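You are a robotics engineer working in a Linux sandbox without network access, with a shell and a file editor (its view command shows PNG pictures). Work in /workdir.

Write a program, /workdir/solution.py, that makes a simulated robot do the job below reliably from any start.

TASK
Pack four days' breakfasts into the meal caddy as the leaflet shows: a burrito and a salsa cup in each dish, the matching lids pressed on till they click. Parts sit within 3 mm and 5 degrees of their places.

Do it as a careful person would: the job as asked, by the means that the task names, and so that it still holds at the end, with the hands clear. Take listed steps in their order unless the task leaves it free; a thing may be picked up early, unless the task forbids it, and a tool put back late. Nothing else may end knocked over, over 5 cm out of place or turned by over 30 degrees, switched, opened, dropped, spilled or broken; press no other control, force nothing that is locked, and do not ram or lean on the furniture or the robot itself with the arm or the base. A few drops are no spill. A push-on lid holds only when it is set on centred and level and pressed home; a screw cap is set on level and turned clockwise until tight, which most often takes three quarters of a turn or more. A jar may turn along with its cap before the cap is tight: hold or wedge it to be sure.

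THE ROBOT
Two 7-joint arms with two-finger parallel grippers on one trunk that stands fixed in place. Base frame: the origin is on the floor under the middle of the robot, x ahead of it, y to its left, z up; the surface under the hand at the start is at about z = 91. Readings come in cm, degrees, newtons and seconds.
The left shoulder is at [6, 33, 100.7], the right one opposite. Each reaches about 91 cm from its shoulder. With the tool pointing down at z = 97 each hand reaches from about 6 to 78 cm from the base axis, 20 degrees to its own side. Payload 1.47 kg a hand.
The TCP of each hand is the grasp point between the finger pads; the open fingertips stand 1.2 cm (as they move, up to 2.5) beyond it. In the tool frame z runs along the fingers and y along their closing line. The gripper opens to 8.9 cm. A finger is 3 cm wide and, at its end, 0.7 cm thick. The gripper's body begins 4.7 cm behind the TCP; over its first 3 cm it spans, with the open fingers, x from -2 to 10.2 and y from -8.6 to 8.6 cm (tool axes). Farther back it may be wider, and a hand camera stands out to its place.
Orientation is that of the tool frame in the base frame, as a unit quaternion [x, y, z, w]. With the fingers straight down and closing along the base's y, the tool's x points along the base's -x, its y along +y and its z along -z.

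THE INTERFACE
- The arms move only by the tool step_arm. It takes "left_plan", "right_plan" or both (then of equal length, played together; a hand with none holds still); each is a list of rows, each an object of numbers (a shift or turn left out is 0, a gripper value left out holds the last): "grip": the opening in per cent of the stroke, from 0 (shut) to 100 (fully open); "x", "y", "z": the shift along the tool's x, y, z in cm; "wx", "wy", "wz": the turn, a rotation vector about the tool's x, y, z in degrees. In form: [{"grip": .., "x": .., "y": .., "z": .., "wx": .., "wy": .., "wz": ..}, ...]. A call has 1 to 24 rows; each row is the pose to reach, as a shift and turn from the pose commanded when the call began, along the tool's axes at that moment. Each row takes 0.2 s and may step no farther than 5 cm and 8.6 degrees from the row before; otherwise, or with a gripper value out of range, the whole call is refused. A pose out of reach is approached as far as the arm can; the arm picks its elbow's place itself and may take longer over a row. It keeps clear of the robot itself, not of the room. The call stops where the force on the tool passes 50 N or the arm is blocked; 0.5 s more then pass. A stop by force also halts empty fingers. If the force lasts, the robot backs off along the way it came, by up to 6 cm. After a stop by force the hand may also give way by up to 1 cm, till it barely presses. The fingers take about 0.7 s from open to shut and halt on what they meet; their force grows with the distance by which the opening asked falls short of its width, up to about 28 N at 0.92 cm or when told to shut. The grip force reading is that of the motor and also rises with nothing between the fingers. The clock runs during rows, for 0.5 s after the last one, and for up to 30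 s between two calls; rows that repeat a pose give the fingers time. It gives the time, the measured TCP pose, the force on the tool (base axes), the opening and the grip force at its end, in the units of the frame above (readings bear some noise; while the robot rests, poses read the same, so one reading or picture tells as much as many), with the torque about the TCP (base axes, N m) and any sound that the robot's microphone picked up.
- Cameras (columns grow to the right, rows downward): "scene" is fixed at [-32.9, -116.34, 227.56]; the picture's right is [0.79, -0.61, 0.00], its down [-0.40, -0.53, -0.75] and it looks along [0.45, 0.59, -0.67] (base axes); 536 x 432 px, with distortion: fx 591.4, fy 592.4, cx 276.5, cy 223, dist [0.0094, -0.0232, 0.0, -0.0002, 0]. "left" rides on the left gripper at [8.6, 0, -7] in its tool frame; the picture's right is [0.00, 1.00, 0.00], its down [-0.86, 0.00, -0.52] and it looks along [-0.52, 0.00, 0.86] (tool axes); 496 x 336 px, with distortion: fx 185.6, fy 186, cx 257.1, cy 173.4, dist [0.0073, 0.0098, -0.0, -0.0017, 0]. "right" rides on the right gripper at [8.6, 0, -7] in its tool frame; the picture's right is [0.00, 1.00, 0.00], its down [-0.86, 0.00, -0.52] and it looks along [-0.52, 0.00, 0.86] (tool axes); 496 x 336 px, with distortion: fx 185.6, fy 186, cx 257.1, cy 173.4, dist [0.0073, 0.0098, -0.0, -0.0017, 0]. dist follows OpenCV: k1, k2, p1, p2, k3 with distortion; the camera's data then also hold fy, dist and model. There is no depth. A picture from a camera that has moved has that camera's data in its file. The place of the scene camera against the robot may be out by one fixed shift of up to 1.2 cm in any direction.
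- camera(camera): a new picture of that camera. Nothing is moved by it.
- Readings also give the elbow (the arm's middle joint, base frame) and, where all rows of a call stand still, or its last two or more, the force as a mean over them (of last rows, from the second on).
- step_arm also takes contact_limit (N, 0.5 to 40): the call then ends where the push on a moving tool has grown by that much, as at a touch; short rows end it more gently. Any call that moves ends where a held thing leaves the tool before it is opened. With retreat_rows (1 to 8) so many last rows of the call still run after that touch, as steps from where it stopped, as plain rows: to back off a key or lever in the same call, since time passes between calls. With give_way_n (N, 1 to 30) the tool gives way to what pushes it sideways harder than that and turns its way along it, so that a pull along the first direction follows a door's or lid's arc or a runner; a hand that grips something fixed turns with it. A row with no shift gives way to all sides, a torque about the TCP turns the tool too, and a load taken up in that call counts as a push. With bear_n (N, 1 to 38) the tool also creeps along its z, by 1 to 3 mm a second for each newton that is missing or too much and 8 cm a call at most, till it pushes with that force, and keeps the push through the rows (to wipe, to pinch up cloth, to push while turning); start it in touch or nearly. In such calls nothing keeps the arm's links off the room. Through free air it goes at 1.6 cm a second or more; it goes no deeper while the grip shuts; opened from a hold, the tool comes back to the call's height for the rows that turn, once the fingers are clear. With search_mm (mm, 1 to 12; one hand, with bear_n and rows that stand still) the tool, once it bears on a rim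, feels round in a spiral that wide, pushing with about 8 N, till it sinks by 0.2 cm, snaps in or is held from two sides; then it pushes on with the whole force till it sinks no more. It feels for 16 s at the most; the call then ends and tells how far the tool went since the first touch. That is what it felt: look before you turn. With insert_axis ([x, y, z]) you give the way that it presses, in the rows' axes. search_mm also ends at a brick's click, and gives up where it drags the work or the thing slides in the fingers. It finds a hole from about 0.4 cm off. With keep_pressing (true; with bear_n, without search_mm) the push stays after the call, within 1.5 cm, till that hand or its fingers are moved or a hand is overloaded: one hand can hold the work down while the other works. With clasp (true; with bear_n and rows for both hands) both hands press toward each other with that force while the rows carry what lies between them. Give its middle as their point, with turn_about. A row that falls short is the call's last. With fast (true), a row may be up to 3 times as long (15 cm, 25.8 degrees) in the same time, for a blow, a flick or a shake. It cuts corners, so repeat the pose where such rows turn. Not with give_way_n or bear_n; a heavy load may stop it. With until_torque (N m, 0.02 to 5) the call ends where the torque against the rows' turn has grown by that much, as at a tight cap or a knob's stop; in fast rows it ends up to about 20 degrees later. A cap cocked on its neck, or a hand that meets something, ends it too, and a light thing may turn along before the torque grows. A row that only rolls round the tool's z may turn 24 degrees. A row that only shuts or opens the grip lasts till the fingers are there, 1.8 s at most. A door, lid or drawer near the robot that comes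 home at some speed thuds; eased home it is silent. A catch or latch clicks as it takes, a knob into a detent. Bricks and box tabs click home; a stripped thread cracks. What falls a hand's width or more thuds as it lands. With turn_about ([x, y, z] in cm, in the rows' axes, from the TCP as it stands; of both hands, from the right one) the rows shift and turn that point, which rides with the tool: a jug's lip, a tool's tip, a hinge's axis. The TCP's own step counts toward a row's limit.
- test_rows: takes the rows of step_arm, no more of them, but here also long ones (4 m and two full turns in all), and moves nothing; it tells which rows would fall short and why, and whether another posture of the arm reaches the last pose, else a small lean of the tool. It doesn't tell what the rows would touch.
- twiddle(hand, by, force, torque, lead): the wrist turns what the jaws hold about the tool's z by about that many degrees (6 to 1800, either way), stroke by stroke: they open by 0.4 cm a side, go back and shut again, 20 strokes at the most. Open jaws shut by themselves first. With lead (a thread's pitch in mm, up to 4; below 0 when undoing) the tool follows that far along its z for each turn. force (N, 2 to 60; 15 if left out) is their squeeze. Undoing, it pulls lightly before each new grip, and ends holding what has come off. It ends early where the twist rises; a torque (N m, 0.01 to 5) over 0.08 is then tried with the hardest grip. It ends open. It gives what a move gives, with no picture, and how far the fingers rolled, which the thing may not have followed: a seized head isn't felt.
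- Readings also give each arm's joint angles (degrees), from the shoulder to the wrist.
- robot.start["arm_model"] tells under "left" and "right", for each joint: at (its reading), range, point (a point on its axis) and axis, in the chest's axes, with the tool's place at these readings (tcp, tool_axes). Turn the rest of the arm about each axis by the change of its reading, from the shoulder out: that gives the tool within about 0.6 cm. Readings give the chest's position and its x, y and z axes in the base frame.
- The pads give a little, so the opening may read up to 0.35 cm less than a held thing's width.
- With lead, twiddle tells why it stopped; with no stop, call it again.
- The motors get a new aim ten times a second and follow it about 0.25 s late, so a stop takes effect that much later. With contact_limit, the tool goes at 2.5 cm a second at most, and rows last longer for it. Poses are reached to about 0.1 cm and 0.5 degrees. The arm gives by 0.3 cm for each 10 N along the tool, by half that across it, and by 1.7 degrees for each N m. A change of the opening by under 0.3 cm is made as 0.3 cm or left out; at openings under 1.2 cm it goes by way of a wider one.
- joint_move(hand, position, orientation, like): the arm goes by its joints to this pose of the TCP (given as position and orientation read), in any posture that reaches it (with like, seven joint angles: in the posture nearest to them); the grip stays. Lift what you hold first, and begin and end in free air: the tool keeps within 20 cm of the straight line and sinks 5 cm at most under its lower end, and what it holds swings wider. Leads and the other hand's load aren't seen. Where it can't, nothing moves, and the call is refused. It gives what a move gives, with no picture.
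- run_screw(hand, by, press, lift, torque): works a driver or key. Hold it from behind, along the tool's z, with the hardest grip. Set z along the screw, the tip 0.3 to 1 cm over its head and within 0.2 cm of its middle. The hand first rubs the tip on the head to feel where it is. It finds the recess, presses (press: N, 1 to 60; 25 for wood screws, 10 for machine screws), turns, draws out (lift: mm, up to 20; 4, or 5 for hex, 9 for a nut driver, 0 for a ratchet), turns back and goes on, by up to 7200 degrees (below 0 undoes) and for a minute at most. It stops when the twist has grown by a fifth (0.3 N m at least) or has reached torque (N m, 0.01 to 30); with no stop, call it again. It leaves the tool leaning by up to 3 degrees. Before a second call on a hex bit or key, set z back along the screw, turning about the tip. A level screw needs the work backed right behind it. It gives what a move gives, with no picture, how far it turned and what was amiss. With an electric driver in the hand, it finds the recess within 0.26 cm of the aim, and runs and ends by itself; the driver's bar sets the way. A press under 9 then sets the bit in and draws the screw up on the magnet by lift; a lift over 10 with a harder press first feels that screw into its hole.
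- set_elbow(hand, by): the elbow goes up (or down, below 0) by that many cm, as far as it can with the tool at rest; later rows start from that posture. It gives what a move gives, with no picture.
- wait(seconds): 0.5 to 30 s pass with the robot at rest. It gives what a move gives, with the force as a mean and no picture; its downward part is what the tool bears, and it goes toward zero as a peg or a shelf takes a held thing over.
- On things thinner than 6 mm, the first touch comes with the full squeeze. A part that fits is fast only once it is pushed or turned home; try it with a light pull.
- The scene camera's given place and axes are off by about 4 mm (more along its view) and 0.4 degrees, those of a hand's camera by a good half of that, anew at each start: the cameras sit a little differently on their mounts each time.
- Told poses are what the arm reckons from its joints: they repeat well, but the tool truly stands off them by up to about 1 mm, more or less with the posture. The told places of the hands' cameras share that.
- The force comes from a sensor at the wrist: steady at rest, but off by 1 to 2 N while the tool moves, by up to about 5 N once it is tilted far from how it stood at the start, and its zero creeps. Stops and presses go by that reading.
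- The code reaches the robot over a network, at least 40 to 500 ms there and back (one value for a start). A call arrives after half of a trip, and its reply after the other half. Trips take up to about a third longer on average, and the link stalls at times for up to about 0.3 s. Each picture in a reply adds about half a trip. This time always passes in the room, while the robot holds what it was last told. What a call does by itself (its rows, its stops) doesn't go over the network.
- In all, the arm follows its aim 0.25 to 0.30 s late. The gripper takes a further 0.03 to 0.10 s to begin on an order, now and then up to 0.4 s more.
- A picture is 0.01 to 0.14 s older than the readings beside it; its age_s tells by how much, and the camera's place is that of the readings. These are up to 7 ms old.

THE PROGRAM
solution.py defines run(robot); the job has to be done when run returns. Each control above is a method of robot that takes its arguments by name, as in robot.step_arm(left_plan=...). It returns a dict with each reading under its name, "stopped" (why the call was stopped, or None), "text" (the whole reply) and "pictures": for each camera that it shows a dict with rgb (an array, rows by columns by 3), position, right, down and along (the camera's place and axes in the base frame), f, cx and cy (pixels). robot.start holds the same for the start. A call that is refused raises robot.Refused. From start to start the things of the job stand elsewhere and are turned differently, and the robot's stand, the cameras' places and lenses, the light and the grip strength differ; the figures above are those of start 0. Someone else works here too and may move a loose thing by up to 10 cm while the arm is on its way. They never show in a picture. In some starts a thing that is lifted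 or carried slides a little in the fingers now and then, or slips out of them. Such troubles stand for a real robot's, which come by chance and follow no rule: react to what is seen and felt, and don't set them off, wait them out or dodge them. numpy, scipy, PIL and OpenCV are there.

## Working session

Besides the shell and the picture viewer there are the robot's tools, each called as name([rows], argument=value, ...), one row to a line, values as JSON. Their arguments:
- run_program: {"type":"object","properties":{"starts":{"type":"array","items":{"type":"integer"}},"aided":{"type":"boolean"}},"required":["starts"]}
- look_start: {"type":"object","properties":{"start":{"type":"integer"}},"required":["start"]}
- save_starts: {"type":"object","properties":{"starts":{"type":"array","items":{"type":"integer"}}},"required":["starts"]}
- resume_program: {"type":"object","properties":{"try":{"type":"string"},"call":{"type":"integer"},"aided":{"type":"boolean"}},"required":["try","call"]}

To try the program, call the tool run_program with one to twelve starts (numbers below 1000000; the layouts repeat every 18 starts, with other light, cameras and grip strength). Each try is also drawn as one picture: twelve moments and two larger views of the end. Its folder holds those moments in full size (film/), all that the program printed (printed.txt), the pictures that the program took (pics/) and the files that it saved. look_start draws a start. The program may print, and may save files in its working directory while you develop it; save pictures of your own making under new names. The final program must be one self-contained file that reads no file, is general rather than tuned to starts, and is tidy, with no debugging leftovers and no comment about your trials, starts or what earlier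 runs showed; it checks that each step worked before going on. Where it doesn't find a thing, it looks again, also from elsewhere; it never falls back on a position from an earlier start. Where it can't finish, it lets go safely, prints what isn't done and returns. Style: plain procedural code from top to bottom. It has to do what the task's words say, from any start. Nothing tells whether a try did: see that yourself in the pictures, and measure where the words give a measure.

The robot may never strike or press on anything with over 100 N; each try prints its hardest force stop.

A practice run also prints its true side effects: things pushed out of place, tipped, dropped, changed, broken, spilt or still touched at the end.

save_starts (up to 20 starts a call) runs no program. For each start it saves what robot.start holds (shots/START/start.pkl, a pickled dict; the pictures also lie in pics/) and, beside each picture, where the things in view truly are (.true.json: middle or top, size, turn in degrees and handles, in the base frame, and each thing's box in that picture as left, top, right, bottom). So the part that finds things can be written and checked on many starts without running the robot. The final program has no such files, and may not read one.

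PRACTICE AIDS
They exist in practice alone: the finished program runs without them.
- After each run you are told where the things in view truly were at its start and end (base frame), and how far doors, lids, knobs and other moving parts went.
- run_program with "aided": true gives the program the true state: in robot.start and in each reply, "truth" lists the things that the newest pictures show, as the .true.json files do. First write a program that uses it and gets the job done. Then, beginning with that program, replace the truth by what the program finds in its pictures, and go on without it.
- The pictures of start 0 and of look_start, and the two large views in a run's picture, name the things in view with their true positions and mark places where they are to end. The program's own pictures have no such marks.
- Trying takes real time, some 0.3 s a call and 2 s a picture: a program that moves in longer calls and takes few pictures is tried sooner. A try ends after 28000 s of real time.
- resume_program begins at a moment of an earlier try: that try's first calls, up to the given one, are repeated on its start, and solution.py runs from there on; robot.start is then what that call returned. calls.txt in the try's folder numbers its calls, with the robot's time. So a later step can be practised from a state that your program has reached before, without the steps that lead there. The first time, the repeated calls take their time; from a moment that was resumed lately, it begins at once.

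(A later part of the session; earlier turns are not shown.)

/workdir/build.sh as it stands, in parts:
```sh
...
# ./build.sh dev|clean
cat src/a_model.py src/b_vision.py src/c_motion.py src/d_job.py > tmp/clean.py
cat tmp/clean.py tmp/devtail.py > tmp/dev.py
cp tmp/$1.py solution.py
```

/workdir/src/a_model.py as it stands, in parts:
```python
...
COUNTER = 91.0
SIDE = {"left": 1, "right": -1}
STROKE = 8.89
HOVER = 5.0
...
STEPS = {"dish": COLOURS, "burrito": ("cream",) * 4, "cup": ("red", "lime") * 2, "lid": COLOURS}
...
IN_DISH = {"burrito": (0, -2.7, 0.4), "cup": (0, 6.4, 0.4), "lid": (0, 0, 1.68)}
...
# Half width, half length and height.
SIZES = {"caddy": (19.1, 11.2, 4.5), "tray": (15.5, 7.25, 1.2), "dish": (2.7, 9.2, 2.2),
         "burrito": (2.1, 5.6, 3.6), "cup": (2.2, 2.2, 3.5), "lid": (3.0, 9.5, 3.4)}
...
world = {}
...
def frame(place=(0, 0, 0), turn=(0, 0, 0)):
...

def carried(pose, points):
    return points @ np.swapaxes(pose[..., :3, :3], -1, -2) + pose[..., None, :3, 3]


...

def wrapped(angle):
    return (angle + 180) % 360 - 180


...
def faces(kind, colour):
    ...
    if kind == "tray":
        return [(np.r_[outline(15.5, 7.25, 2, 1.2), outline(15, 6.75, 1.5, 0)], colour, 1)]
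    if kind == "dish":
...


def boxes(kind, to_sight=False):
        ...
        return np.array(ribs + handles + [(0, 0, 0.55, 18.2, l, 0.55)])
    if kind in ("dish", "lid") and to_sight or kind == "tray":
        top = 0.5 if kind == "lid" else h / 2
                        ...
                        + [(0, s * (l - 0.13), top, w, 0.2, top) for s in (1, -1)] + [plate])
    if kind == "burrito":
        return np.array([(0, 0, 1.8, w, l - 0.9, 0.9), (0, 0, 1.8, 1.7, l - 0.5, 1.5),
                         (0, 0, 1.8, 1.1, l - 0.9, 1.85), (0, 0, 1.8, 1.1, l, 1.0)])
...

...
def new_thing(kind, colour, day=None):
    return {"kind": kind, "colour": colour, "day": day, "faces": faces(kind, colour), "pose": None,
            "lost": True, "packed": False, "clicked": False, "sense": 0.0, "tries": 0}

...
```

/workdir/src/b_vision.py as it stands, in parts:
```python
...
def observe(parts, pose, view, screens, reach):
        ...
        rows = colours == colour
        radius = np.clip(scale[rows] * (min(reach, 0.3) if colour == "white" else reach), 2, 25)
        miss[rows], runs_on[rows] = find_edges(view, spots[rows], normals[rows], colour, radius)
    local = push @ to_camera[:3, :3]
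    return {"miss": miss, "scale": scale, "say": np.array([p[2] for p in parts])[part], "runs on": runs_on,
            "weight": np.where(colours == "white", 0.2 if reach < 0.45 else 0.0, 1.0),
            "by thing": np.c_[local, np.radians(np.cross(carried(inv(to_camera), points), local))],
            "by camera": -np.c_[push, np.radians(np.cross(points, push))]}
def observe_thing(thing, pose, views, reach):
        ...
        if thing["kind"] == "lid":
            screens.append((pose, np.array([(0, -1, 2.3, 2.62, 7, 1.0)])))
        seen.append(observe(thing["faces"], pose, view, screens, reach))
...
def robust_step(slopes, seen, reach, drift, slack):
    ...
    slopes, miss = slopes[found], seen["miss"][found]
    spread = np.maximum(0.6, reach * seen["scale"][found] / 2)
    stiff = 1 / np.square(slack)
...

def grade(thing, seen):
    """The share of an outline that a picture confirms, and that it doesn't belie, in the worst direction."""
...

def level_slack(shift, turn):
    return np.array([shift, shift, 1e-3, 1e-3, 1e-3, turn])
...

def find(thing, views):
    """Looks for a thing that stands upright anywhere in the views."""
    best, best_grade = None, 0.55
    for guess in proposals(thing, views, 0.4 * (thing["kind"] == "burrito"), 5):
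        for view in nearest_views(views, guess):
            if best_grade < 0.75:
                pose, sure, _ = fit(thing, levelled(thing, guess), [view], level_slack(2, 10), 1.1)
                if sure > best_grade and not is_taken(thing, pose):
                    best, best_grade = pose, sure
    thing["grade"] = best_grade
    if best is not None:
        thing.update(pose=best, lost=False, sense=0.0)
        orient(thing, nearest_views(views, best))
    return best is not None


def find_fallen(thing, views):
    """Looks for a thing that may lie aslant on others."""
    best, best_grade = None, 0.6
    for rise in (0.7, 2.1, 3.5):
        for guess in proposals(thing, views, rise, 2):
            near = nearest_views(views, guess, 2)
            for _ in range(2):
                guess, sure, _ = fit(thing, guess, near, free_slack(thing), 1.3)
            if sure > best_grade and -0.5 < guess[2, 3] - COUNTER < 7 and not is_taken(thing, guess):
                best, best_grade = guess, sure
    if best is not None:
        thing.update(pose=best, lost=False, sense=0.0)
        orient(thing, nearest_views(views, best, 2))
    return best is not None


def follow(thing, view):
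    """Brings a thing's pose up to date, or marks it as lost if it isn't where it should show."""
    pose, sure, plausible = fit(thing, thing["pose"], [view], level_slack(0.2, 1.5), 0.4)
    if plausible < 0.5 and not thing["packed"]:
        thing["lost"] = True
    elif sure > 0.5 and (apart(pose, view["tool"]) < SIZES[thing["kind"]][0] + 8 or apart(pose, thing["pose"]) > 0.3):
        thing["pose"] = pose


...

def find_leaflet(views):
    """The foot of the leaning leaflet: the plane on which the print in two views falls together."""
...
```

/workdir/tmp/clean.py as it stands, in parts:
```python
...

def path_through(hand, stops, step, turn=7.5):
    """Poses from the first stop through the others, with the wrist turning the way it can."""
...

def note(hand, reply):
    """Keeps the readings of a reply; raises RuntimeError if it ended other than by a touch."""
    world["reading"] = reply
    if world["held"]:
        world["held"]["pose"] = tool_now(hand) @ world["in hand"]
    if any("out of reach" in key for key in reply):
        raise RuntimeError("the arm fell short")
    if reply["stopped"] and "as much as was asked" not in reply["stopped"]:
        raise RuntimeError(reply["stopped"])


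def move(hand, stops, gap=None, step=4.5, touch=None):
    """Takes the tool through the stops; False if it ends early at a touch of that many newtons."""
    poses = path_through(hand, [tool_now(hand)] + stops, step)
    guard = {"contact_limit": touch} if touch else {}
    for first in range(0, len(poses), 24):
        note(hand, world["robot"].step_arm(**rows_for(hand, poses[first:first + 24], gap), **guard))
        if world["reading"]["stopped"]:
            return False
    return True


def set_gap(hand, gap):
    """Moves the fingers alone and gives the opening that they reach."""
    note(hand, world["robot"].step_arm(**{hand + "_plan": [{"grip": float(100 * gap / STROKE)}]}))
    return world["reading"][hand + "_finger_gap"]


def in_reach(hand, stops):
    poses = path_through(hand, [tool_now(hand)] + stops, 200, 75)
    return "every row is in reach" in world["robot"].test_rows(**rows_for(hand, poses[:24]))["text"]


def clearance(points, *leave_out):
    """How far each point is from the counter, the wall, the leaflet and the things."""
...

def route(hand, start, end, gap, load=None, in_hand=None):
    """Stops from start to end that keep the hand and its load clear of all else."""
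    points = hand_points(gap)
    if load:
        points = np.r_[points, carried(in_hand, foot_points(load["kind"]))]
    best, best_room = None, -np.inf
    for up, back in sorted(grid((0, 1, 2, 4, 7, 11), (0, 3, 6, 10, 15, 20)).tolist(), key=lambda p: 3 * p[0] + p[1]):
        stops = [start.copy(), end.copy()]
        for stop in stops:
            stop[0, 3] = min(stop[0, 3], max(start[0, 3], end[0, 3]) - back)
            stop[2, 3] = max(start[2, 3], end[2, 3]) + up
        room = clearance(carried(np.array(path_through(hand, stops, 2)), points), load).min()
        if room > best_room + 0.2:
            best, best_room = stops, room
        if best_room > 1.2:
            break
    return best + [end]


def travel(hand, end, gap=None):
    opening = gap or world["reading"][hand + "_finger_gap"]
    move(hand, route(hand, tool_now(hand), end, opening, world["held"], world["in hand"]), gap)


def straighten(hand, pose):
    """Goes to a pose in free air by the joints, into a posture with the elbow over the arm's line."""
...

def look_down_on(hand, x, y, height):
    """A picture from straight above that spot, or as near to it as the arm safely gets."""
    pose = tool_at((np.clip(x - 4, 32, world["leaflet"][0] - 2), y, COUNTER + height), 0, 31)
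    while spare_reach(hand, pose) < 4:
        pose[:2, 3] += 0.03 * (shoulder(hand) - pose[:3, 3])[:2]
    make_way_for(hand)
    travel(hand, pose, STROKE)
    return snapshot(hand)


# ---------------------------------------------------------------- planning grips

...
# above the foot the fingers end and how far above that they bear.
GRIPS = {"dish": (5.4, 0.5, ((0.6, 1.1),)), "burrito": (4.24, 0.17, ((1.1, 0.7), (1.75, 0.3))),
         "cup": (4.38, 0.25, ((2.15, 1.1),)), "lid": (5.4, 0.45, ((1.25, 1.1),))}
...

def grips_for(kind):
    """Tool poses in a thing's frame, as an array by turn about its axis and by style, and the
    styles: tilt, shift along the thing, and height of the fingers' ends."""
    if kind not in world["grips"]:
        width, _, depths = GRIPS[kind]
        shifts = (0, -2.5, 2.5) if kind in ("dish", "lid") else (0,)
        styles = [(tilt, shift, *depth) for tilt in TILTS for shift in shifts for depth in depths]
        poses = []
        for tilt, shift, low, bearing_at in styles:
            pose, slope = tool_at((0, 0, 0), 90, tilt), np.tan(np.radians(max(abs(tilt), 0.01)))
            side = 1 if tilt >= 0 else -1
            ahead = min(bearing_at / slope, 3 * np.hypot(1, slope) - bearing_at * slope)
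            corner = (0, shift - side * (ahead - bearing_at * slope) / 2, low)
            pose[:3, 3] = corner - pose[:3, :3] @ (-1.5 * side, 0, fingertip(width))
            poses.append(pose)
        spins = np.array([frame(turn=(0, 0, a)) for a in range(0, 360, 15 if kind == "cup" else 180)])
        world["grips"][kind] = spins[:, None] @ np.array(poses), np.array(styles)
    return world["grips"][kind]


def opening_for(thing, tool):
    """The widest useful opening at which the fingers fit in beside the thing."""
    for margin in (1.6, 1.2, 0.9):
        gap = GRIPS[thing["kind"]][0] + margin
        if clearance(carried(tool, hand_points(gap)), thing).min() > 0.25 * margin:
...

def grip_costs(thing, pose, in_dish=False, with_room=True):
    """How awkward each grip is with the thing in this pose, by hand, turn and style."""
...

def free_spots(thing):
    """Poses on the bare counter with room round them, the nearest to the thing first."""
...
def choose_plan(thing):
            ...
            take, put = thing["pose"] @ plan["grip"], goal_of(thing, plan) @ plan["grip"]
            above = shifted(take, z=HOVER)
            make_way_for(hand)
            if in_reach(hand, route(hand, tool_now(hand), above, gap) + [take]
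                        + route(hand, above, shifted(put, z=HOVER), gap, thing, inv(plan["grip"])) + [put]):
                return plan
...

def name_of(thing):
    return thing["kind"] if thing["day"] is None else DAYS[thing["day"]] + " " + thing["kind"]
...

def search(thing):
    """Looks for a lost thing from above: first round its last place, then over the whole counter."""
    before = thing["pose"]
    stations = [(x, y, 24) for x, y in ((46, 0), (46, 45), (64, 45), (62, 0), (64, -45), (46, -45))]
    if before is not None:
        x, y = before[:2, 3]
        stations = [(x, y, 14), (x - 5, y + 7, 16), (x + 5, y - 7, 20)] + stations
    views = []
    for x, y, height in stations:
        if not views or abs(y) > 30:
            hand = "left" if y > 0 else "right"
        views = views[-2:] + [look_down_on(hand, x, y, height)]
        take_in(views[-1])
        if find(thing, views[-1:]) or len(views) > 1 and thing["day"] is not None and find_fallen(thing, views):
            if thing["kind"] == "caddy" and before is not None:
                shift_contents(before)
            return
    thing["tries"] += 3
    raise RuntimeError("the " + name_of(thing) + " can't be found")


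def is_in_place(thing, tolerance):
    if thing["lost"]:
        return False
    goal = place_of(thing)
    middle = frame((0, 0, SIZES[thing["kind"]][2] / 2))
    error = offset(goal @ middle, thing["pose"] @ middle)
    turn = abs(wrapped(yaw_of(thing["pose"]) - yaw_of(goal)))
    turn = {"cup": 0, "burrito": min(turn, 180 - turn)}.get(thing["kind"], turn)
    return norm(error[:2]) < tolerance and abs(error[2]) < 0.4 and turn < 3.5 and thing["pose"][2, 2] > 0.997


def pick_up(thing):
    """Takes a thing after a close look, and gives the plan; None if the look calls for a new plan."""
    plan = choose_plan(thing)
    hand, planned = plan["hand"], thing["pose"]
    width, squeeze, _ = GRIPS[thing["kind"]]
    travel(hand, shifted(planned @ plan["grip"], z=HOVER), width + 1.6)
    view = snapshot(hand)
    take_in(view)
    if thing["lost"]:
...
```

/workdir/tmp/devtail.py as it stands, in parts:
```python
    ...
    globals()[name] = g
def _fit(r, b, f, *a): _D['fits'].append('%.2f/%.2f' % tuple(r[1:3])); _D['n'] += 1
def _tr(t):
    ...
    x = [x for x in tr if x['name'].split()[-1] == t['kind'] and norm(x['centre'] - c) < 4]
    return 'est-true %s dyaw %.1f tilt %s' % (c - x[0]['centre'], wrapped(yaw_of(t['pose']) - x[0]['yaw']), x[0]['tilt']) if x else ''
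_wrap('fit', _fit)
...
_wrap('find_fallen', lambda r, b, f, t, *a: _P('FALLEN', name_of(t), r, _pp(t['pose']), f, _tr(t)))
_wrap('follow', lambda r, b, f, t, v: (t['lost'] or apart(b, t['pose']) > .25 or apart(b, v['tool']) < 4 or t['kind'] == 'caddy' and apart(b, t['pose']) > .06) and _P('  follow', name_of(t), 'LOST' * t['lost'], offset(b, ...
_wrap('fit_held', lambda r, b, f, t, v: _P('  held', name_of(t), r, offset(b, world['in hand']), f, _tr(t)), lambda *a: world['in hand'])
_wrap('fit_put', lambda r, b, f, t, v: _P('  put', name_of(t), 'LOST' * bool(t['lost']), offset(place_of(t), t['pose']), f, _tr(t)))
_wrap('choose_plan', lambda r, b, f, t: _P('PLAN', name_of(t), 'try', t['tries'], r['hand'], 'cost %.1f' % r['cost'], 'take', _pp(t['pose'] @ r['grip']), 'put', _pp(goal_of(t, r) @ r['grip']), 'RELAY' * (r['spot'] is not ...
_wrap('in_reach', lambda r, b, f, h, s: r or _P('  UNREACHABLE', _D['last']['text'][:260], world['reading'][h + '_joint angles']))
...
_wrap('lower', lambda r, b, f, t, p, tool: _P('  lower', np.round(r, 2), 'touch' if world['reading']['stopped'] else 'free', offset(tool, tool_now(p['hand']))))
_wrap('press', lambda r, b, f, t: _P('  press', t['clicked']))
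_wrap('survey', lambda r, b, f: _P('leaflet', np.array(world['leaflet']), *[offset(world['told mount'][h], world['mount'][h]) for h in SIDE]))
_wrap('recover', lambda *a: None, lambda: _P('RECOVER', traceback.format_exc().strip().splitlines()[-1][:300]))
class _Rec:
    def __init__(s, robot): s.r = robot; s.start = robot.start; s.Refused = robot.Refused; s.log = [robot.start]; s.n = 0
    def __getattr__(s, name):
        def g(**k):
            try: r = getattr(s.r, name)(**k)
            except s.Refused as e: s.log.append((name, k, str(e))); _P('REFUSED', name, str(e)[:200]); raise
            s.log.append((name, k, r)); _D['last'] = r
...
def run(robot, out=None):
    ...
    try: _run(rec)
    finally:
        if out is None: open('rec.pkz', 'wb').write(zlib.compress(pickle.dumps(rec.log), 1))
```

```bash
cd /workdir && cp -r src tmp/src009 && python3 - <<'E'
def rep(s,a,b):
    assert s.count(a)==1,(s.count(a),a); return s.replace(a,b)
def between(s,a,b,new):
    i=s.index(a); j=s.index(b,i) if b else len(s); return s[:i]+new+s[j:]
p='src/a_model.py'; s=open(p).read()
s=rep(s,'"tray": (15.5, 7.25, 1.2)','"tray": (15.6, 7.0, 1.1)')
s=rep(s,'np.r_[outline(15.5, 7.25, 2, 1.2), outline(15, 6.75, 1.5, 0)]','np.r_[outline(15.57, 7.02, 2.55, 1.03), outline(14.55, 6, 2.05, 0)]')
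s=between(s,'    if kind in ("dish", "lid") and to_sight','    if kind == "burrito":\n        return np.array([(0, 0, 1.8','''    if kind == "dish" and to_sight or kind == "tray":
        return np.array([(s * (w - 0.13), 0, h / 2, 0.2, l, h / 2) for s in (1, -1)]
                        + [(0, s * (l - 0.13), h / 2, w, 0.2, h / 2) for s in (1, -1)] + [(0, 0, 0.15, w, l, 0.15)])
''')
s=rep(s,'"lost": True, "packed": False, "clicked": False, "sense": 0.0, "tries": 0}','"lost": True, "packed": False, "sense": 0.0, "tries": 0}')
s=rep(s,'''def carried(pose''','''def raised(tools, height):
    """Tool poses drawn up by that much, square to the fingers' closing line."""
    result = tools.copy()
    result[..., :3, 3] += height * ((0, 0, 1) - tools[..., :3, 1] * tools[..., 2:3, 1])
    return result


def carried(pose''')
s=rep(s,'''def wrapped(''','''def is_level(pose):
    return pose[2, 2] > 0.99999


def wrapped(''')
open(p,'w').write(s)

p='src/b_vision.py'; s=open(p).read()
s=rep(s,'''    return {"miss": miss, "scale": scale, "say": np.array([p[2] for p in parts])[part], "runs on": runs_on,
''','''    return {"miss": miss, "scale": scale, "say": np.array([p[2] for p in parts])[part], "runs on": runs_on,
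            "rough": scale * np.where(colours == "cream", 0.2, 0.05),
''')
s=rep(s,'''        radius = np.clip(scale[rows] * (min(reach, 0.3) if colour == "white" else reach), 2, 25)
''','''        length = {"white": min(reach, 0.3), "cream": max(reach, 0.3)}.get(colour, reach)
        radius = np.clip(scale[rows] * length, 2, 25)
''')
s=rep(s,'np.array([(0, -1, 2.3, 2.62, 7, 1.0)])','np.array([(0, 0, 2.2, 2.62, 9.1, 1.05)])')
s=rep(s,'spread = np.maximum(0.6, reach * seen["scale"][found] / 2)','spread = np.maximum(np.maximum(reach * seen["scale"] / 2, seen["rough"]), 0.6)[found]')
s=between(s,'def grade(','def level_slack','''def share_of(seen, good, counted=True):
    """The share of an outline's counted samples that are good, in the direction where it is least."""
    ways = seen["by thing"][:, :2]
    ways = ways / (norm(ways, axis=1, keepdims=True) + 1e-9) * np.sqrt(seen["say"] * counted)[:, None]
    return eigh(ways[good].T @ ways[good], ways.T @ ways + 2 * np.eye(2))[0]


def doubt(thing, view):
    """How much of a thing's outline is plainly missing from a picture, in the worst direction."""
    seen = observe_thing(thing, thing["pose"], [view], 0.45)
    return share_of(seen, np.isnan(seen["miss"]) & ~seen["runs on"], seen["weight"] > 0)[1]


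def fit(thing, pose, views, slack, reach):
    """Moves a pose till the thing's outlines lie on the pictures' edges; also gives the share that do."""
    prior = pose
    while True:
        seen = observe_thing(thing, pose, views, reach)
        step = robust_step(seen["by thing"], seen, reach, offset(prior, pose), slack)
        pose = pose @ frame(step[:3], step[3:])
        if reach < 0.2:
            miss = np.nan_to_num(seen["miss"] - seen["by thing"] @ step, nan=99)
            return pose, share_of(seen, np.abs(miss) < 0.9 + seen["rough"])[0]
        reach *= 0.6


''')
s=rep(s,'''"""The share of an outline's counted samples that are good, in the direction where it is least."""''','''"""The share of an outline's counted samples that are marked: least and most over all directions."""''').replace("def share_of(seen, good,","def share_of(seen, marked,").replace("ways[good].T @ ways[good]","ways[marked].T @ ways[marked]")
s=between(s,'def find(thing','def find_leaflet','''def find(thing, views):
    """Looks for a thing that stands upright, at its last place or anywhere else in the views."""
    best, best_share = None, 0.55
    last = [] if thing["pose"] is None else [thing["pose"]]
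    for guess in last + proposals(thing, views, 0.4 * (thing["kind"] == "burrito"), 5):
        for view in nearest_views(views, guess):
            if best_share < 0.75:
                pose, share = fit(thing, levelled(thing, guess), [view], level_slack(2, 10), 1.1)
                if share > best_share and not is_taken(thing, pose):
                    best, best_share = pose, share
    return settle(thing, best, views)


def find_fallen(thing, views):
    """Looks for a thing that may lie aslant on others."""
    best, best_share = None, 0.6
    last = [] if thing["pose"] is None else [shifted(levelled(thing, thing["pose"]), z=0.7)]
    for guess in last + [pose for rise in (0.7, 2.1, 3.5) for pose in proposals(thing, views, rise, 2)]:
        near = nearest_views(views, guess)
        for _ in range(2):
            guess, share = fit(thing, guess, near, free_slack(thing), 1.3)
        if share > best_share and -0.5 < guess[2, 3] - COUNTER < 7 and not is_taken(thing, guess):
            best, best_share = guess, share
    return settle(thing, best, views)


def settle(thing, pose, views):
    """Notes where a thing was found, if anywhere; what is packed goes along with the caddy."""
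    if pose is None or thing["packed"] and apart(pose, thing["pose"]) < 1:
        return False
    if thing["kind"] == "caddy":
        for part in (t for t in world["things"] if t["packed"]):
            part["pose"] = pose @ inv(thing["pose"]) @ part["pose"]
    if thing["pose"] is None or norm(offset(thing["pose"], pose)[[0, 1, 5]] * (1, 1, 0.1)) > 1:
        thing["sense"] = 0.0
    thing.update(pose=pose, lost=False, packed=False)
    orient(thing, nearest_views(views, pose))
    return True


def follow(thing, view):
    """Brings a thing's pose up to date where a picture shows it well; False if it doesn't."""
    pose, share = fit(thing, thing["pose"], [view], level_slack(0.2, 1.5), 0.4)
    close = apart(pose, view["tool"]) < SIZES[thing["kind"]][0] + 8
    if share > 0.5 and (close or apart(pose, thing["pose"]) > 0.3):
        thing["pose"] = pose
    return share > 0.5


def take_in(view, *leave_out):
    """Updates the things near the hand from a new picture, and finds those that were moved."""
    caddy = the("caddy")
    near = [t for t in others(*leave_out) if apart(t["pose"], view["tool"]) < max(SIZES[t["kind"]]) + 14]
    shown = [follow(t, view) for t in near]
    missed = [t for t, shows in zip(near, shown) if not shows and doubt(t, view) > 0.7]
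    steady = any(shows for t, shows in zip(near, shown) if t["packed"] or t is caddy)
    if not steady and any(t["packed"] or t is caddy for t in missed):
        caddy["lost"] = not find(caddy, [view])
    for thing in missed:
        if thing is not caddy and (steady or not thing["packed"]):
            thing["lost"] = not thing["packed"]
            find(thing, [view])


def fit_in_fingers(thing, view):
    """The pose in which a held thing shows, if it can only have slid and tipped between the pads."""
    start = view["tool"] @ world["in hand"]
    loose = np.array([0.05, 1, 1, 4 if thing["kind"] in ("cup", "burrito") else 10, 0.1, 0.5])
    pose, share = fit(thing, start, [view], loose, 0.7)
    for along, up, pitch in grid((0, -1.2, 1.2), (0, -0.8), (0, -9, 9, -20, 20)):
        if share < 0.55:
            other, more = fit(thing, start @ frame((0, along, up), (pitch, 0, 0)), [view], loose, 0.9)
            if more > max(share + 0.15, 0.55):
                pose, share = other, more
    return pose if share > 0.4 and norm(offset(start, pose)[:3]) < 2.5 else None


def follow_held(thing, view):
    """Takes into account how a thing has slid in the fingers since they shut on it."""
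    pose = fit_in_fingers(thing, view)
    if pose is not None:
        middle = frame((0, 0, 1.8 if thing["kind"] == "burrito" else SIZES[thing["kind"]][2]))
        _, along, up, pitch, _, _ = offset(view["tool"] @ world["in hand"] @ middle, pose @ world["bias"] @ middle)
        pitch *= abs(pitch) > (6 if thing["kind"] in ("cup", "burrito") else 0.9)
        if pitch or np.hypot(along, up) > 0.2:
            world["in hand"] = world["in hand"] @ middle @ frame((0, along, up), (pitch, 0, 0)) @ inv(middle)
            thing["pose"] = view["tool"] @ world["in hand"]


''')
open(p,'w').write(s)

p='src/c_motion.py'; s=open(p).read()
s=rep(s,'''def path_through(''','''def within_reach(hand, pose, spare):
    """That pose, drawn toward the shoulder till the arm has this much reach to spare."""
    while spare_reach(hand, pose) < spare:
        pose = shifted(pose, *0.01 * (shoulder(hand) - pose[:3, 3])[:2])
    return pose


def path_through(''')
s=between(s,'def note(','def set_gap','''def note(hand, reply):
    """Keeps the readings of a reply; raises RuntimeError if the move went wrong."""
    world["reading"], held, stop = reply, world["held"], reply["stopped"] or ""
    world["clicked"] |= "snap" in str(reply.get("heard"))
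    if held:
        held["pose"] = tool_now(world["hand"]) @ world["in hand"]
    if "left the tool" in stop and held:
        held["lost"], world["held"] = True, None
        raise RuntimeError("it slipped out of the fingers")
    if any("out of reach" in key for key in reply):
        raise RuntimeError("the arm fell short")
    if stop and "as much as was asked" not in stop and "left the tool" not in stop:
        raise RuntimeError(stop)


def move(hand, stops, gap=None, step=4.5, touch=None):
    """Takes the tool through the stops; False if it ends early at a touch of that many newtons."""
    poses = path_through(hand, [tool_now(hand)] + stops, step)
    guard = {"contact_limit": touch} if touch else {}
    for first in range(0, len(poses), 24):
        note(hand, world["robot"].step_arm(**rows_for(hand, poses[first:first + 24], gap), **guard))
        if world["reading"]["stopped"]:
            return False
    return True


def draw_up(hand, height):
    """Lifts the empty hand; a first call may end as soon as the fingers come off what they touched."""
    goal = within_reach(hand, raised(tool_now(hand), height), 0.3)
    if not move(hand, [goal]):
        move(hand, [goal])


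''')
s=between(s,'def route(','def travel','''def route(hand, start, end, gap, load=None, in_hand=None):
    """Stops from start to end that keep the hand in reach, and it and its load clear of all else."""
    points = hand_points(gap)
    if load:
        points = np.r_[points, carried(in_hand, foot_points(load["kind"]))]
    best, best_room = None, -np.inf
    detours = grid((0, 1, 2, 4, 7, 11, 16), (0, 3, 6, 10, 15, 20))
    for up, back in detours[np.argsort(detours @ (3, 1))]:
        stops = [start.copy(), end.copy()]
        for stop in stops:
            stop[0, 3] = min(stop[0, 3], max(start[0, 3], end[0, 3]) - back)
            stop[2, 3] = max(stop[2, 3], min(start[2, 3], end[2, 3]) + up)
        stops = [within_reach(hand, stop, 0.3) for stop in stops]
        poses = np.array(path_through(hand, [start] + stops + [end], 2))
        rooms = clearance(carried(poses, points), load).min(1)
        rooms = np.minimum(rooms, 1.2 + 4 * spare_reach(hand, poses))
        room = rooms.min() - np.maximum(1.2 - rooms, 0).sum() / 20
        if room > best_room + 0.05:
            best, best_room = stops, room
        if best_room > 1.15:
            break
    return [stop for stop, own in zip(best, (start, end)) if not np.allclose(stop, own)] + [end]


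''')
s=between(s,'def look_down_on','# ---------------------------------------------------------------- planning','''def look_down_on(hand, x, y, height):
    """A picture from straight above that spot, or as near to it as the arm safely gets."""
    pose = tool_at((np.clip(x - 4, 32, world["leaflet"][0] - 2), y, COUNTER + height), 0, 31)
    make_way_for(hand)
    travel(hand, within_reach(hand, pose, 4), None if world["held"] else STROKE)
    return snapshot(hand)


''')
s=between(s,'def grips_for','def opening_for','''def grips_for(kind):
    """Tool poses in a thing's frame, as an array by turn about its axis and by style, and the
    styles: tilt along the thing, shift along it, height of the fingers' ends, and lean across it."""
    if kind not in world["grips"]:
        width, _, depths = GRIPS[kind]
        shifts = (0, -2.5, 2.5) if kind in ("dish", "lid") else (0,)
        styles = [(tilt, shift, low, 0) for tilt in TILTS for shift in shifts for low in depths]
        if kind != "cup":
            styles += [(tilt, 0, min(depths), lean) for tilt in (0, 18, 32) for lean in (-13, 13)]
        poses = []
        for tilt, shift, low, lean in styles:
            pose, slope = tool_at((0, 0, 0), 90, tilt), np.tan(np.radians(max(abs(tilt), 0.01)))
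            side = 1 if tilt >= 0 else -1
            ahead = min(depths[low] / slope, 3 * np.hypot(1, slope) - depths[low] * slope)
            corner = (0, shift - side * (ahead - depths[low] * slope) / 2, low)
            pose[:3, 3] = corner - pose[:3, :3] @ (-1.5 * side, 0, fingertip(width))
            pivot = frame((np.sign(lean) * (width / 2 - 0.8), 0, low))
            poses.append(pivot @ frame(turn=(0, lean, 0)) @ inv(pivot) @ pose)
        spins = np.array([frame(turn=(0, 0, a)) for a in range(0, 360, 15 if kind == "cup" else 180)])
        world["grips"][kind] = spins[:, None] @ np.array(poses), np.array(styles)
    return world["grips"][kind]


''')
s=between(s,'GRIPS = {','TILTS =','''GRIPS = {"dish": (5.4, 0.5, {0.6: 1.1}), "burrito": (4.24, 0.17, {1.1: 0.7, 1.75: 0.3}),
         "cup": (4.38, 0.25, {2.15: 1.1}), "lid": (5.4, 0.45, {1.25: 1.1})}
''')
s=between(s,'def grip_costs','def free_spots','''def grip_costs(thing, pose, in_caddy=False, with_room=True):
    """How awkward each grip is with the thing in this pose, by hand, turn and style."""
    grips, styles = grips_for(thing["kind"])
    tilt, shift, low, lean = styles.T
    tools = pose @ grips
    if in_caddy and thing["kind"] == "burrito":
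        tools[..., 2, 3] += 2.2 - low
    cost = (tilt / 22) ** 2 + (tilt < 0) + np.abs(shift) + 12 * (low - low.min())
    cost = cost + np.where(lean != 0, np.inf if in_caddy else 12, 0)
    if with_room:
        room = clearance(carried(tools, hand_points(GRIPS[thing["kind"]][0] + 0.6)), thing).min(-1)
        cost = cost + 12 * ramp(room, 0.35, -0.15) + 300 * ramp(room, -0.15, -2)
    costs = []
    for hand in SIDE:
        spare, roll = spare_reach(hand, raised(tools, HOVER + 1)), np.abs(wrist_roll(hand, tools))
        costs.append(cost + 4 * ramp(spare, 3.5, 0.7) + 4 * ramp(spare, 40, 48) + roll / 150
                     + 5 * ramp(roll, 148, 168) + np.where((spare < 0.7) | (spare > 48) | (roll > 168), np.inf, 0))
    return np.array(costs)


def plans_to(thing, start, goal, in_caddy, with_room=True):
    """Ways of taking a thing from start to goal in one go, the easiest first; varied after failures."""
    grips = grips_for(thing["kind"])[0]
    taking, putting = grip_costs(thing, start, False, with_room), grip_costs(thing, goal, in_caddy, with_room)
    taking += 2 * max(thing["tries"] - 3, 0) * np.random.default_rng(thing["tries"]).random(taking.shape)
    cost = taking[:, :, None] + putting[:, None]
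    if thing["kind"] in ("dish", "lid"):
        cost[:, (0, 1), (1, 0)] = np.inf
    plans = []
    for hand, take, put, style in zip(*np.unravel_index(np.argsort(cost, None)[:10], cost.shape)):
        plans.append({"cost": cost[hand, take, put, style], "hand": list(SIDE)[hand], "grip": grips[take, style],
                      "spin": grips[put, style] @ inv(grips[take, style]), "spot": None if in_caddy else goal})
    return plans


''')
s=rep(s,'''            above = shifted(take, z=HOVER)
''','''            above = raised(take, HOVER)
''')
s=rep(s,'shifted(put, z=HOVER), gap, thing','raised(put, HOVER), gap, thing')
open(p,'w').write(s)

p='src/d_job.py'; s=open(p).read()
s=between(s,'def search(',None,'''def search(thing):
    """Looks for a lost thing from above: first round its last place, then over the whole counter."""
    stations = [(x, y, 24) for x, y in ((46, 0), (46, 45), (64, 45), (62, 0), (64, -45), (46, -45))]
    if thing["pose"] is not None:
        x, y = thing["pose"][:2, 3]
        stations = [(x, y, 14), (x - 5, y + 7, 16), (x + 5, y - 7, 20)] + stations
    views = []
    for x, y, height in stations:
        if not views or abs(y) > 30:
            hand = "left" if y > 0 else "right"
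        views = views[-2:] + [look_down_on(hand, x, y, height)]
        if find(thing, views[-1:]) or len(views) > 1 and thing["day"] is not None and find_fallen(thing, views):
            take_in(views[-1], thing)
            return
    thing["tries"] += 3
    raise RuntimeError("the " + name_of(thing) + " can't be found")


def is_in_place(thing):
    if thing["lost"]:
        return False
    goal = place_of(thing)
    across, along, up = offset(goal, thing["pose"])[:3]
    turn = abs(wrapped(yaw_of(thing["pose"]) - yaw_of(goal)))
    turn = {"cup": 0, "burrito": min(turn, 180 - turn)}.get(thing["kind"], turn)
    return (norm(np.divide((across, along), LEEWAY[thing["kind"]])) < 1
            and abs(up) < 0.3 and turn < 3.5 and thing["pose"][2, 2] > 0.998)


def viewpoint(thing, plan, tool):
    """Where to hover by the tool's goal; over a dish, so that the camera sees all of its rim."""
    pose = raised(tool, HOVER)
    if plan["spot"] is None and thing["kind"] in ("burrito", "cup"):
        dish = the("dish", thing["day"])["pose"]
        eye = offset(dish, pose @ world["mount"][plan["hand"]])[:2]
        wanted = np.clip(eye - offset(dish, pose)[:2], (-1.5, -8), (1.5, 8))
        pose = shifted(pose, *dish[:2, :2] @ (wanted - eye))
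    return within_reach(plan["hand"], pose, 0.5)


def check_dish(lid, plan):
    """Measures a dish while no lid hides it; False if it no longer holds its breakfast."""
    hand = plan["hand"]
    travel(hand, viewpoint(lid, plan, place_of(lid) @ plan["grip"]), STROKE)
    take_in(snapshot(hand))
    return not the("caddy")["lost"] and all(the(kind, lid["day"])["packed"] for kind in ("dish", "burrito", "cup"))


def pick_up(thing, plan):
    """Takes a thing after a close look; False if the look calls for a new plan."""
    hand, planned = plan["hand"], thing["pose"]
    width, squeeze, _ = GRIPS[thing["kind"]]
    travel(hand, raised(planned @ plan["grip"], HOVER), width + 1.6)
    view = snapshot(hand)
    if not follow(thing, view) and doubt(thing, view) > 0.3:
        thing["lost"] = not find(thing, [view]) and (is_level(planned) or doubt(thing, view) > 0.8)
    take_in(view, thing)
    orient(thing, [view])
    change = offset(planned, thing["pose"])
    if thing["lost"] or norm(change[:3]) > 1 or norm(change[3:]) > 6:
        return False
    tool = thing["pose"] @ plan["grip"]
    if not move(hand, [raised(tool, HOVER - 1), tool], opening_for(thing, tool), step=0.5, touch=4):
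        thing["lost"] = True
        raise RuntimeError("the fingers met something on the way down")
    if set_gap(hand, width - squeeze) > width + 0.45 or world["reading"][hand + "_grip_force"] < 1:
        thing["lost"] = True
        raise RuntimeError("the fingers didn't close on it")
    _, along, up, pitch, _, _ = offset(tool_now(hand) @ inv(plan["grip"]), thing["pose"])
    world.update({"held": thing, "hand": hand, "clicked": False, "bias": np.eye(4),
                  "in hand": inv(plan["grip"]) @ frame((0, along, up), (pitch, 0, 0))})
    view = snapshot(hand)
    shown = fit_in_fingers(thing, view)
    if shown is not None and is_level(planned) and apart(shown, thing["pose"]) < 0.6:
        world["bias"] = inv(shown) @ view["tool"] @ world["in hand"]
    move(hand, [raised(tool, HOVER)], step=2.5)
    return True


def line_up(thing, plan):
    """Looks at the held thing and its goal from close by; gives the tool's goal."""
    hand, caddy = plan["hand"], the("caddy")
    for _ in range(5):
        if caddy["lost"] and plan["spot"] is None:
            find(caddy, [look_down_on(hand, *caddy["pose"][:2, 3], 22)])
            continue
        aim = goal_of(thing, plan) @ inv(world["in hand"])
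        travel(hand, viewpoint(thing, plan, aim))
        view = snapshot(hand)
        follow_held(thing, view)
        take_in(view, thing)
        tool = goal_of(thing, plan) @ inv(world["in hand"])
        change = offset(aim, tool)
        if norm(change[:3]) < 1 and norm(change[3:]) < 4 and not (caddy["lost"] and plan["spot"] is None):
            return tool
    raise RuntimeError("it can't be lined up with its place")


def lower(thing, plan, tool):
    """Lowers the held thing gently, the fingers staying over a dish's rim; gives how far it fell short."""
    hand, last = plan["hand"], -0.3
    if plan["spot"] is None and thing["kind"] in IN_DISH:
        tips = carried(tool, hand_points(GRIPS[thing["kind"]][0]))[:, 2].min()
        last = max(last, the("dish", thing["day"])["pose"][2, 3] + SIZES["dish"][2] + 0.15 - tips)
    rest = max(last, 0)
    if apart(tool_now(hand), raised(tool, HOVER)) > 1:
        travel(hand, raised(tool, HOVER))
    if move(hand, [raised(tool, HOVER - 1), raised(tool, rest + 1.3)], step=0.5, touch=4):
        move(hand, [raised(tool, rest + 1), raised(tool, last)], step=0.12, touch=4 if thing["kind"] == "dish" else 2.3)
    return tool_now(hand)[2, 3] - tool[2, 3] - rest


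def put_down(thing, plan):
    """Sets the held thing in its place, anew if it catches on an edge, and looks how it lies."""
    hand = plan["hand"]
    nudges = ((0, 0), (0, 0), (0, -0.13), (0, 0.13), (0.12, 0), (-0.12, 0), (0, 0))
    for count, nudge in enumerate(nudges, 1):
        tool = shifted(line_up(thing, plan), *goal_of(thing, plan)[:2, :2] @ nudge)
        seated = lower(thing, plan, tool) < (0.2 if thing["kind"] in ("dish", "lid") else 0.6)
        if seated or plan["spot"] is not None or count == len(nudges):
            break
        move(hand, [raised(tool, HOVER)])
    world["held"] = None
    set_gap(hand, min(opening_for(thing, raised(tool_now(hand), 0.5)), GRIPS[thing["kind"]][0] + 1.2))
    draw_up(hand, tool[2, 3] + HOVER - tool_now(hand)[2, 3])
    travel(hand, viewpoint(thing, plan, tool), STROKE)
    view = snapshot(hand)
    thing["pose"] = levelled(thing, thing["pose"])
    take_in(view, thing)
    pose, share = fit(thing, thing["pose"], [view], level_slack(0.5, 3), 0.5)
    thing.update({"pose": pose} if share > 0.5 else {"lost": True})


def press(lid):
    """Presses on the middle of a lid with the shut fingers; True once it has clicked."""
    choices = []
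    for heading, tilt in grid(range(-90, 91, 15), (0, 15, 25, 35, 45, 52)):
        tool = tool_at(lid["pose"][:3, 3] + (0, 0, SIZES["lid"][2]), heading, tilt)
        tool = tool @ frame((1.5 * (tilt > 0), 0, -fingertip(0)))
        room = clearance(carried(tool, hand_points(0)), lid).min()
        for hand in SIDE:
            cost = (tilt / 22) ** 2 + norm(offset(tool_now(hand), tool)) / 20 + 50 * (room < -0.2)
            choices.append((cost + 3 * max(3.5 - spare_reach(hand, raised(tool, 3)), 0), hand, tool))
    _, hand, tool = min(choices, key=lambda choice: choice[0])
    make_way_for(hand)
    for force in (24, 33):
        if not world["clicked"]:
            travel(hand, raised(tool, 2), 0)
            move(hand, [raised(tool, 0.4), raised(tool, -1.5)], step=(0.5, 0.12), touch=force)
            draw_up(hand, 3)
    if world["clicked"]:
        lid["pose"] = shifted(place_of(lid), z=-0.08)
    return world["clicked"]


def set_aside(hand, thing):
    """Lowers a held thing onto the nearest free spot that the hand can reach, or else where it is."""
    move(hand, [raised(tool_now(hand), max(COUNTER + HOVER - thing["pose"][2, 3], 0))])
    for spot in free_spots(thing):
        spin = frame(turn=(0, 0, yaw_of(thing["pose"]) if thing["kind"] == "cup" else 0))
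        tool = spot @ spin @ inv(world["in hand"])
        if (abs(wrist_roll(hand, tool)) < 150 and 2 < spare_reach(hand, raised(tool, HOVER)) < 44
                and clearance(carried(tool, hand_points(6.5)), thing).min() > 0.2):
            travel(hand, raised(tool, HOVER))
            break
    move(hand, [shifted(tool_now(hand), z=COUNTER - 0.5 - thing["pose"][2, 3])], step=0.25, touch=2.5)


def attempt(label, action, *arguments):
    """Runs an action; prints what went wrong and gives False if it fails."""
    try:
        action(*arguments)
        return True
    except (RuntimeError, world["robot"].Refused) as trouble:
        print(label + ":", trouble)
        return False


def recover():
    """After a mishap: sets down what is still held, opens the fingers and lifts the hands clear."""
    thing = world["held"]
    if thing:
        attempt(name_of(thing), set_aside, world["hand"], thing)
        thing["lost"], world["held"] = True, None
    for hand in SIDE:
        if tool_now(hand)[2, 3] < COUNTER + 12:
            attempt(hand + " hand", set_gap, hand, min(world["reading"][hand + "_finger_gap"] + 0.9, STROKE))
            attempt(hand + " hand", draw_up, hand, HOVER)


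def work_on(thing):
    """One go at a part: find it, move it toward its place, and press it on if it is a lid."""
    for needed in (the("caddy"), thing):
        if needed["lost"]:
            search(needed)
    if not is_in_place(thing) or thing["kind"] == "lid":
        plan = choose_plan(thing)
        if thing["kind"] == "lid" and plan["spot"] is None and not check_dish(thing, plan):
            return
        if not pick_up(thing, plan):
            return
        put_down(thing, plan)
    thing["packed"] = is_in_place(thing) and (thing["kind"] != "lid" or press(thing))
    if not waiting(thing["kind"]):
        caddy = the("caddy")["pose"]
        take_in(look_down_on(min(SIDE, key=lambda h: apart(tool_now(h), caddy)), *caddy[:2, 3], 17))


def waiting(kind):
    """The parts of a step that aren't packed yet but can be."""
    earlier = list(STEPS)[:list(STEPS).index(kind)]
    return [t for t in world["things"] if t["kind"] == kind and not t["packed"] and t["tries"] < 10
            and all(the(k, t["day"])["packed"] for k in (earlier if kind == "lid" else earlier[:1]))]


def difficulty(thing):
    if thing["lost"] or the("caddy")["lost"]:
        return -30
    return plans_to(thing, thing["pose"], place_of(thing), True)[0]["cost"] - 20 * (0 < thing["tries"] < 5)


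def pack():
    """Goes through the leaflet's steps, and in each takes the part that is easiest to grip first."""
    while any(waiting(kind) for kind in STEPS):
        thing = min(next(waiting(kind) for kind in STEPS if waiting(kind)), key=difficulty)
        thing["tries"] += 1
        if not attempt(name_of(thing), work_on, thing):
            recover()


def run(robot):
    world.clear()
    world.update({"robot": robot, "reading": robot.start, "held": None, "hand": None, "in hand": None,
                  "clicked": False, "grips": {}})
    world["told mount"] = {h: inv(tool_now(h)) @ camera_pose(robot.start["pictures"][h]) for h in SIDE}
    world["mount"] = dict(world["told mount"])
    parts = [new_thing(kind, colour, day) for kind in STEPS for day, colour in enumerate(STEPS[kind])]
    world["things"] = [new_thing("caddy", "white"), new_thing("tray", "red")] + parts
    if attempt("survey", survey):
        pack()
        for hand in SIDE:
            attempt(hand + " hand", park, hand)
    missing = [name_of(part) for part in parts if not part["packed"]]
    print("Not done: " + ", ".join(missing) if missing else "All four breakfasts are packed and their lids clicked.")
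''')
s=rep(s,'''def name_of(''','''# How far across and along its dish a part may show off its place.
LEEWAY = {"dish": (0.35, 0.35), "burrito": (0.33, 0.25), "cup": (0.22, 0.22), "lid": (0.25, 0.3)}


def name_of(''')
open(p,'w').write(s)

p='src/c_motion.py'; s=open(p).read()
s=rep(s,'opening = gap or world["reading"][hand + "_finger_gap"]','opening = world["reading"][hand + "_finger_gap"] if gap is None else gap')
open(p,'w').write(s)

p='tmp/devtail.py'; s=open(p).read()
s=rep(s,"'%.2f/%.2f' % tuple(r[1:3])","'%.2f' % r[1]")
s=between(s,"_wrap('follow'","_wrap('choose_plan'",'''_wrap('follow', lambda r, b, f, t, v: (apart(b, t['pose']) > .25 or apart(b, v['tool']) < 4.2 and t['kind'] != 'caddy' or t['kind'] == 'caddy' and apart(b, t['pose']) > .1) and _P('  follow', name_of(t), offset(b, t['pose'])[[0, 1, 5]], f, _tr(t)), lambda t, v: t['pose'])
_wrap('doubt', lambda r, b, f, t, v: r > .5 and _P('  DOUBT', name_of(t), '%.2f' % r))
_wrap('fit_in_fingers', lambda r, b, f, t, v: _P('  fingers', None if r is None else offset(v['tool'] @ world['in hand'], r @ world['bias'])[[0, 1, 2, 3, 5]], f))
_wrap('follow_held', lambda r, b, f, t, v: _P('  held', 'SLID %s' % offset(b, world['in hand'])[1:4] if b is not world['in hand'] else '', _tr(t)), lambda *a: world['in hand'])
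_wrap('put_down', lambda r, b, f, t, p: _P('  put', name_of(t), 'LOST' * bool(t['lost']), offset(place_of(t), t['pose'])[[0, 1, 2, 5]], f[-4:], _tr(t)))
''')
s=rep(s,"_P('  press', t['clicked'])","_P('  press', r)")
s=between(s,"_wrap('recover'","class _Rec",'''def _trouble(*a, **k):
    if not k: _P('TROUBLE', *a); _D['troubles'] = _D.get('troubles', 0) + 1
    __builtins__['print'](*a, **k) if isinstance(__builtins__, dict) else __builtins__.print(*a, **k)
print = _trouble
class _Abort(Exception): pass
''')
s=rep(s,"        def g(**k):\n","        def g(**k):\n            if _D.get('troubles', 0) > 7 or world['reading']['time_s'] > 850: raise _Abort()\n")
s=rep(s,"    finally:","    except _Abort: print('DEV ABORT')\n    finally:")
s=rep(s,"wrapped(yaw_of(t['pose']) - x[0]['yaw']), x[0]['tilt'])","0 if t['kind'] == 'cup' else wrapped(2 * (yaw_of(t['pose']) - x[0]['yaw'] - 90)) / 2 if t['kind'] == 'burrito' else wrapped(yaw_of(t['pose']) - x[0]['yaw']), x[0]['tilt'])")
open(p,'w').write(s)
E
./build.sh dev && python3 -m pyflakes tmp/clean.py 2>/dev/null; cat tmp/t_survey.py; python3 tmp/t_plan.py 11 8 2
```

```text
import sys,time,pickle; sys.path.insert(0,'/workdir/tmp')
exec(open('/workdir/src/a_model.py').read()+open('/workdir/src/b_vision.py').read())
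from truth import truth
np.set_printoptions(suppress=True,precision=2,linewidth=200)
def setup(L):
    world.clear(); world.update({'told mount':{},'mount':{}}); views=[]
    world['things']=[new_thing('caddy','white'),new_thing('tray','red')]+[new_thing(k,c,d) for k in STEPS for d,c in enumerate(STEPS[k])]
    for tag,h,p,r in L:
        world['reading']=r
        if h not in world['mount']:
            world['told mount'][h]=world['mount'][h]=inv(frame(r[h+'_position'],Rotation.from_quat(r[h+'_orientation']).as_rotvec(degrees=True)))@camera_pose(p)
        views.append(make_view(h,p))
    return views
def errs(st):
    out=[]
    for t in world['things']:
        if t['lost']: out.append('%s:LOST'%t['kind']); continue
        c=[x for x in truth(st%18) if x['name'].split()[-1]==t['kind'] and norm(np.array(x['centre'][:2])-t['pose'][:2,3])<3]
        if c:
            e=t['pose'][:2,3]-c[0]['centre'][:2]; a=wrapped(yaw_of(t['pose'])-c[0]['yaw'])
            if t['kind']=='cup': a=0
            if t['kind']=='burrito': a=a%180-90
            out.append('%s %.2f(%d,%d,%.0f)'%(t['kind'][:2],t['grade'],round(e[0]*10),round(e[1]*10),a)+(' s%.2f'%t['sense'] if t['sense'] else ''))
        else: out.append('%s %.2f?(%.0f,%.0f,%.0f)'%(t['kind'][:2],t['grade'],*t['pose'][:2,3],yaw_of(t['pose']))+(' s%.2f'%t['sense'] if t['sense'] else ''))
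    return ' '.join(out)
if __name__=='__main__':
  for st in map(int,sys.argv[1:]):
    views=setup(pickle.load(open(f'/workdir/runs/008_start{st}/log.pkl','rb'))); t0=time.time()
    calibrate(views,(.8,.5,.3,.15)); m0=[offset(world['told mount'][h],world['mount'][h]) for h in SIDE]; t1=time.time()
    for t in world['things']: find(t,views)
    t2=time.time(); calibrate(views,(.4,.25,.15,.1)); t3=time.time()
    print(st,'t %.1f %.1f %.1f'%(t1-t0,t2-t1,t3-t2),np.round(find_leaflet([views[2],views[4]]),1),*m0,*[offset(world['told mount'][h],world['mount'][h]) for h in SIDE]); print('  ',errs(st))
11 6s d0L c11 t-10 | d2L c42 t-0 RELAY(inf) | l1R c16 t10 RELAY(inf)
8 5s d1L c29 t-10 | l2R c31 t25 RELAY(41)
2 4s d3L c15 t39 | d2L c17 t18 RELAY(inf)
```

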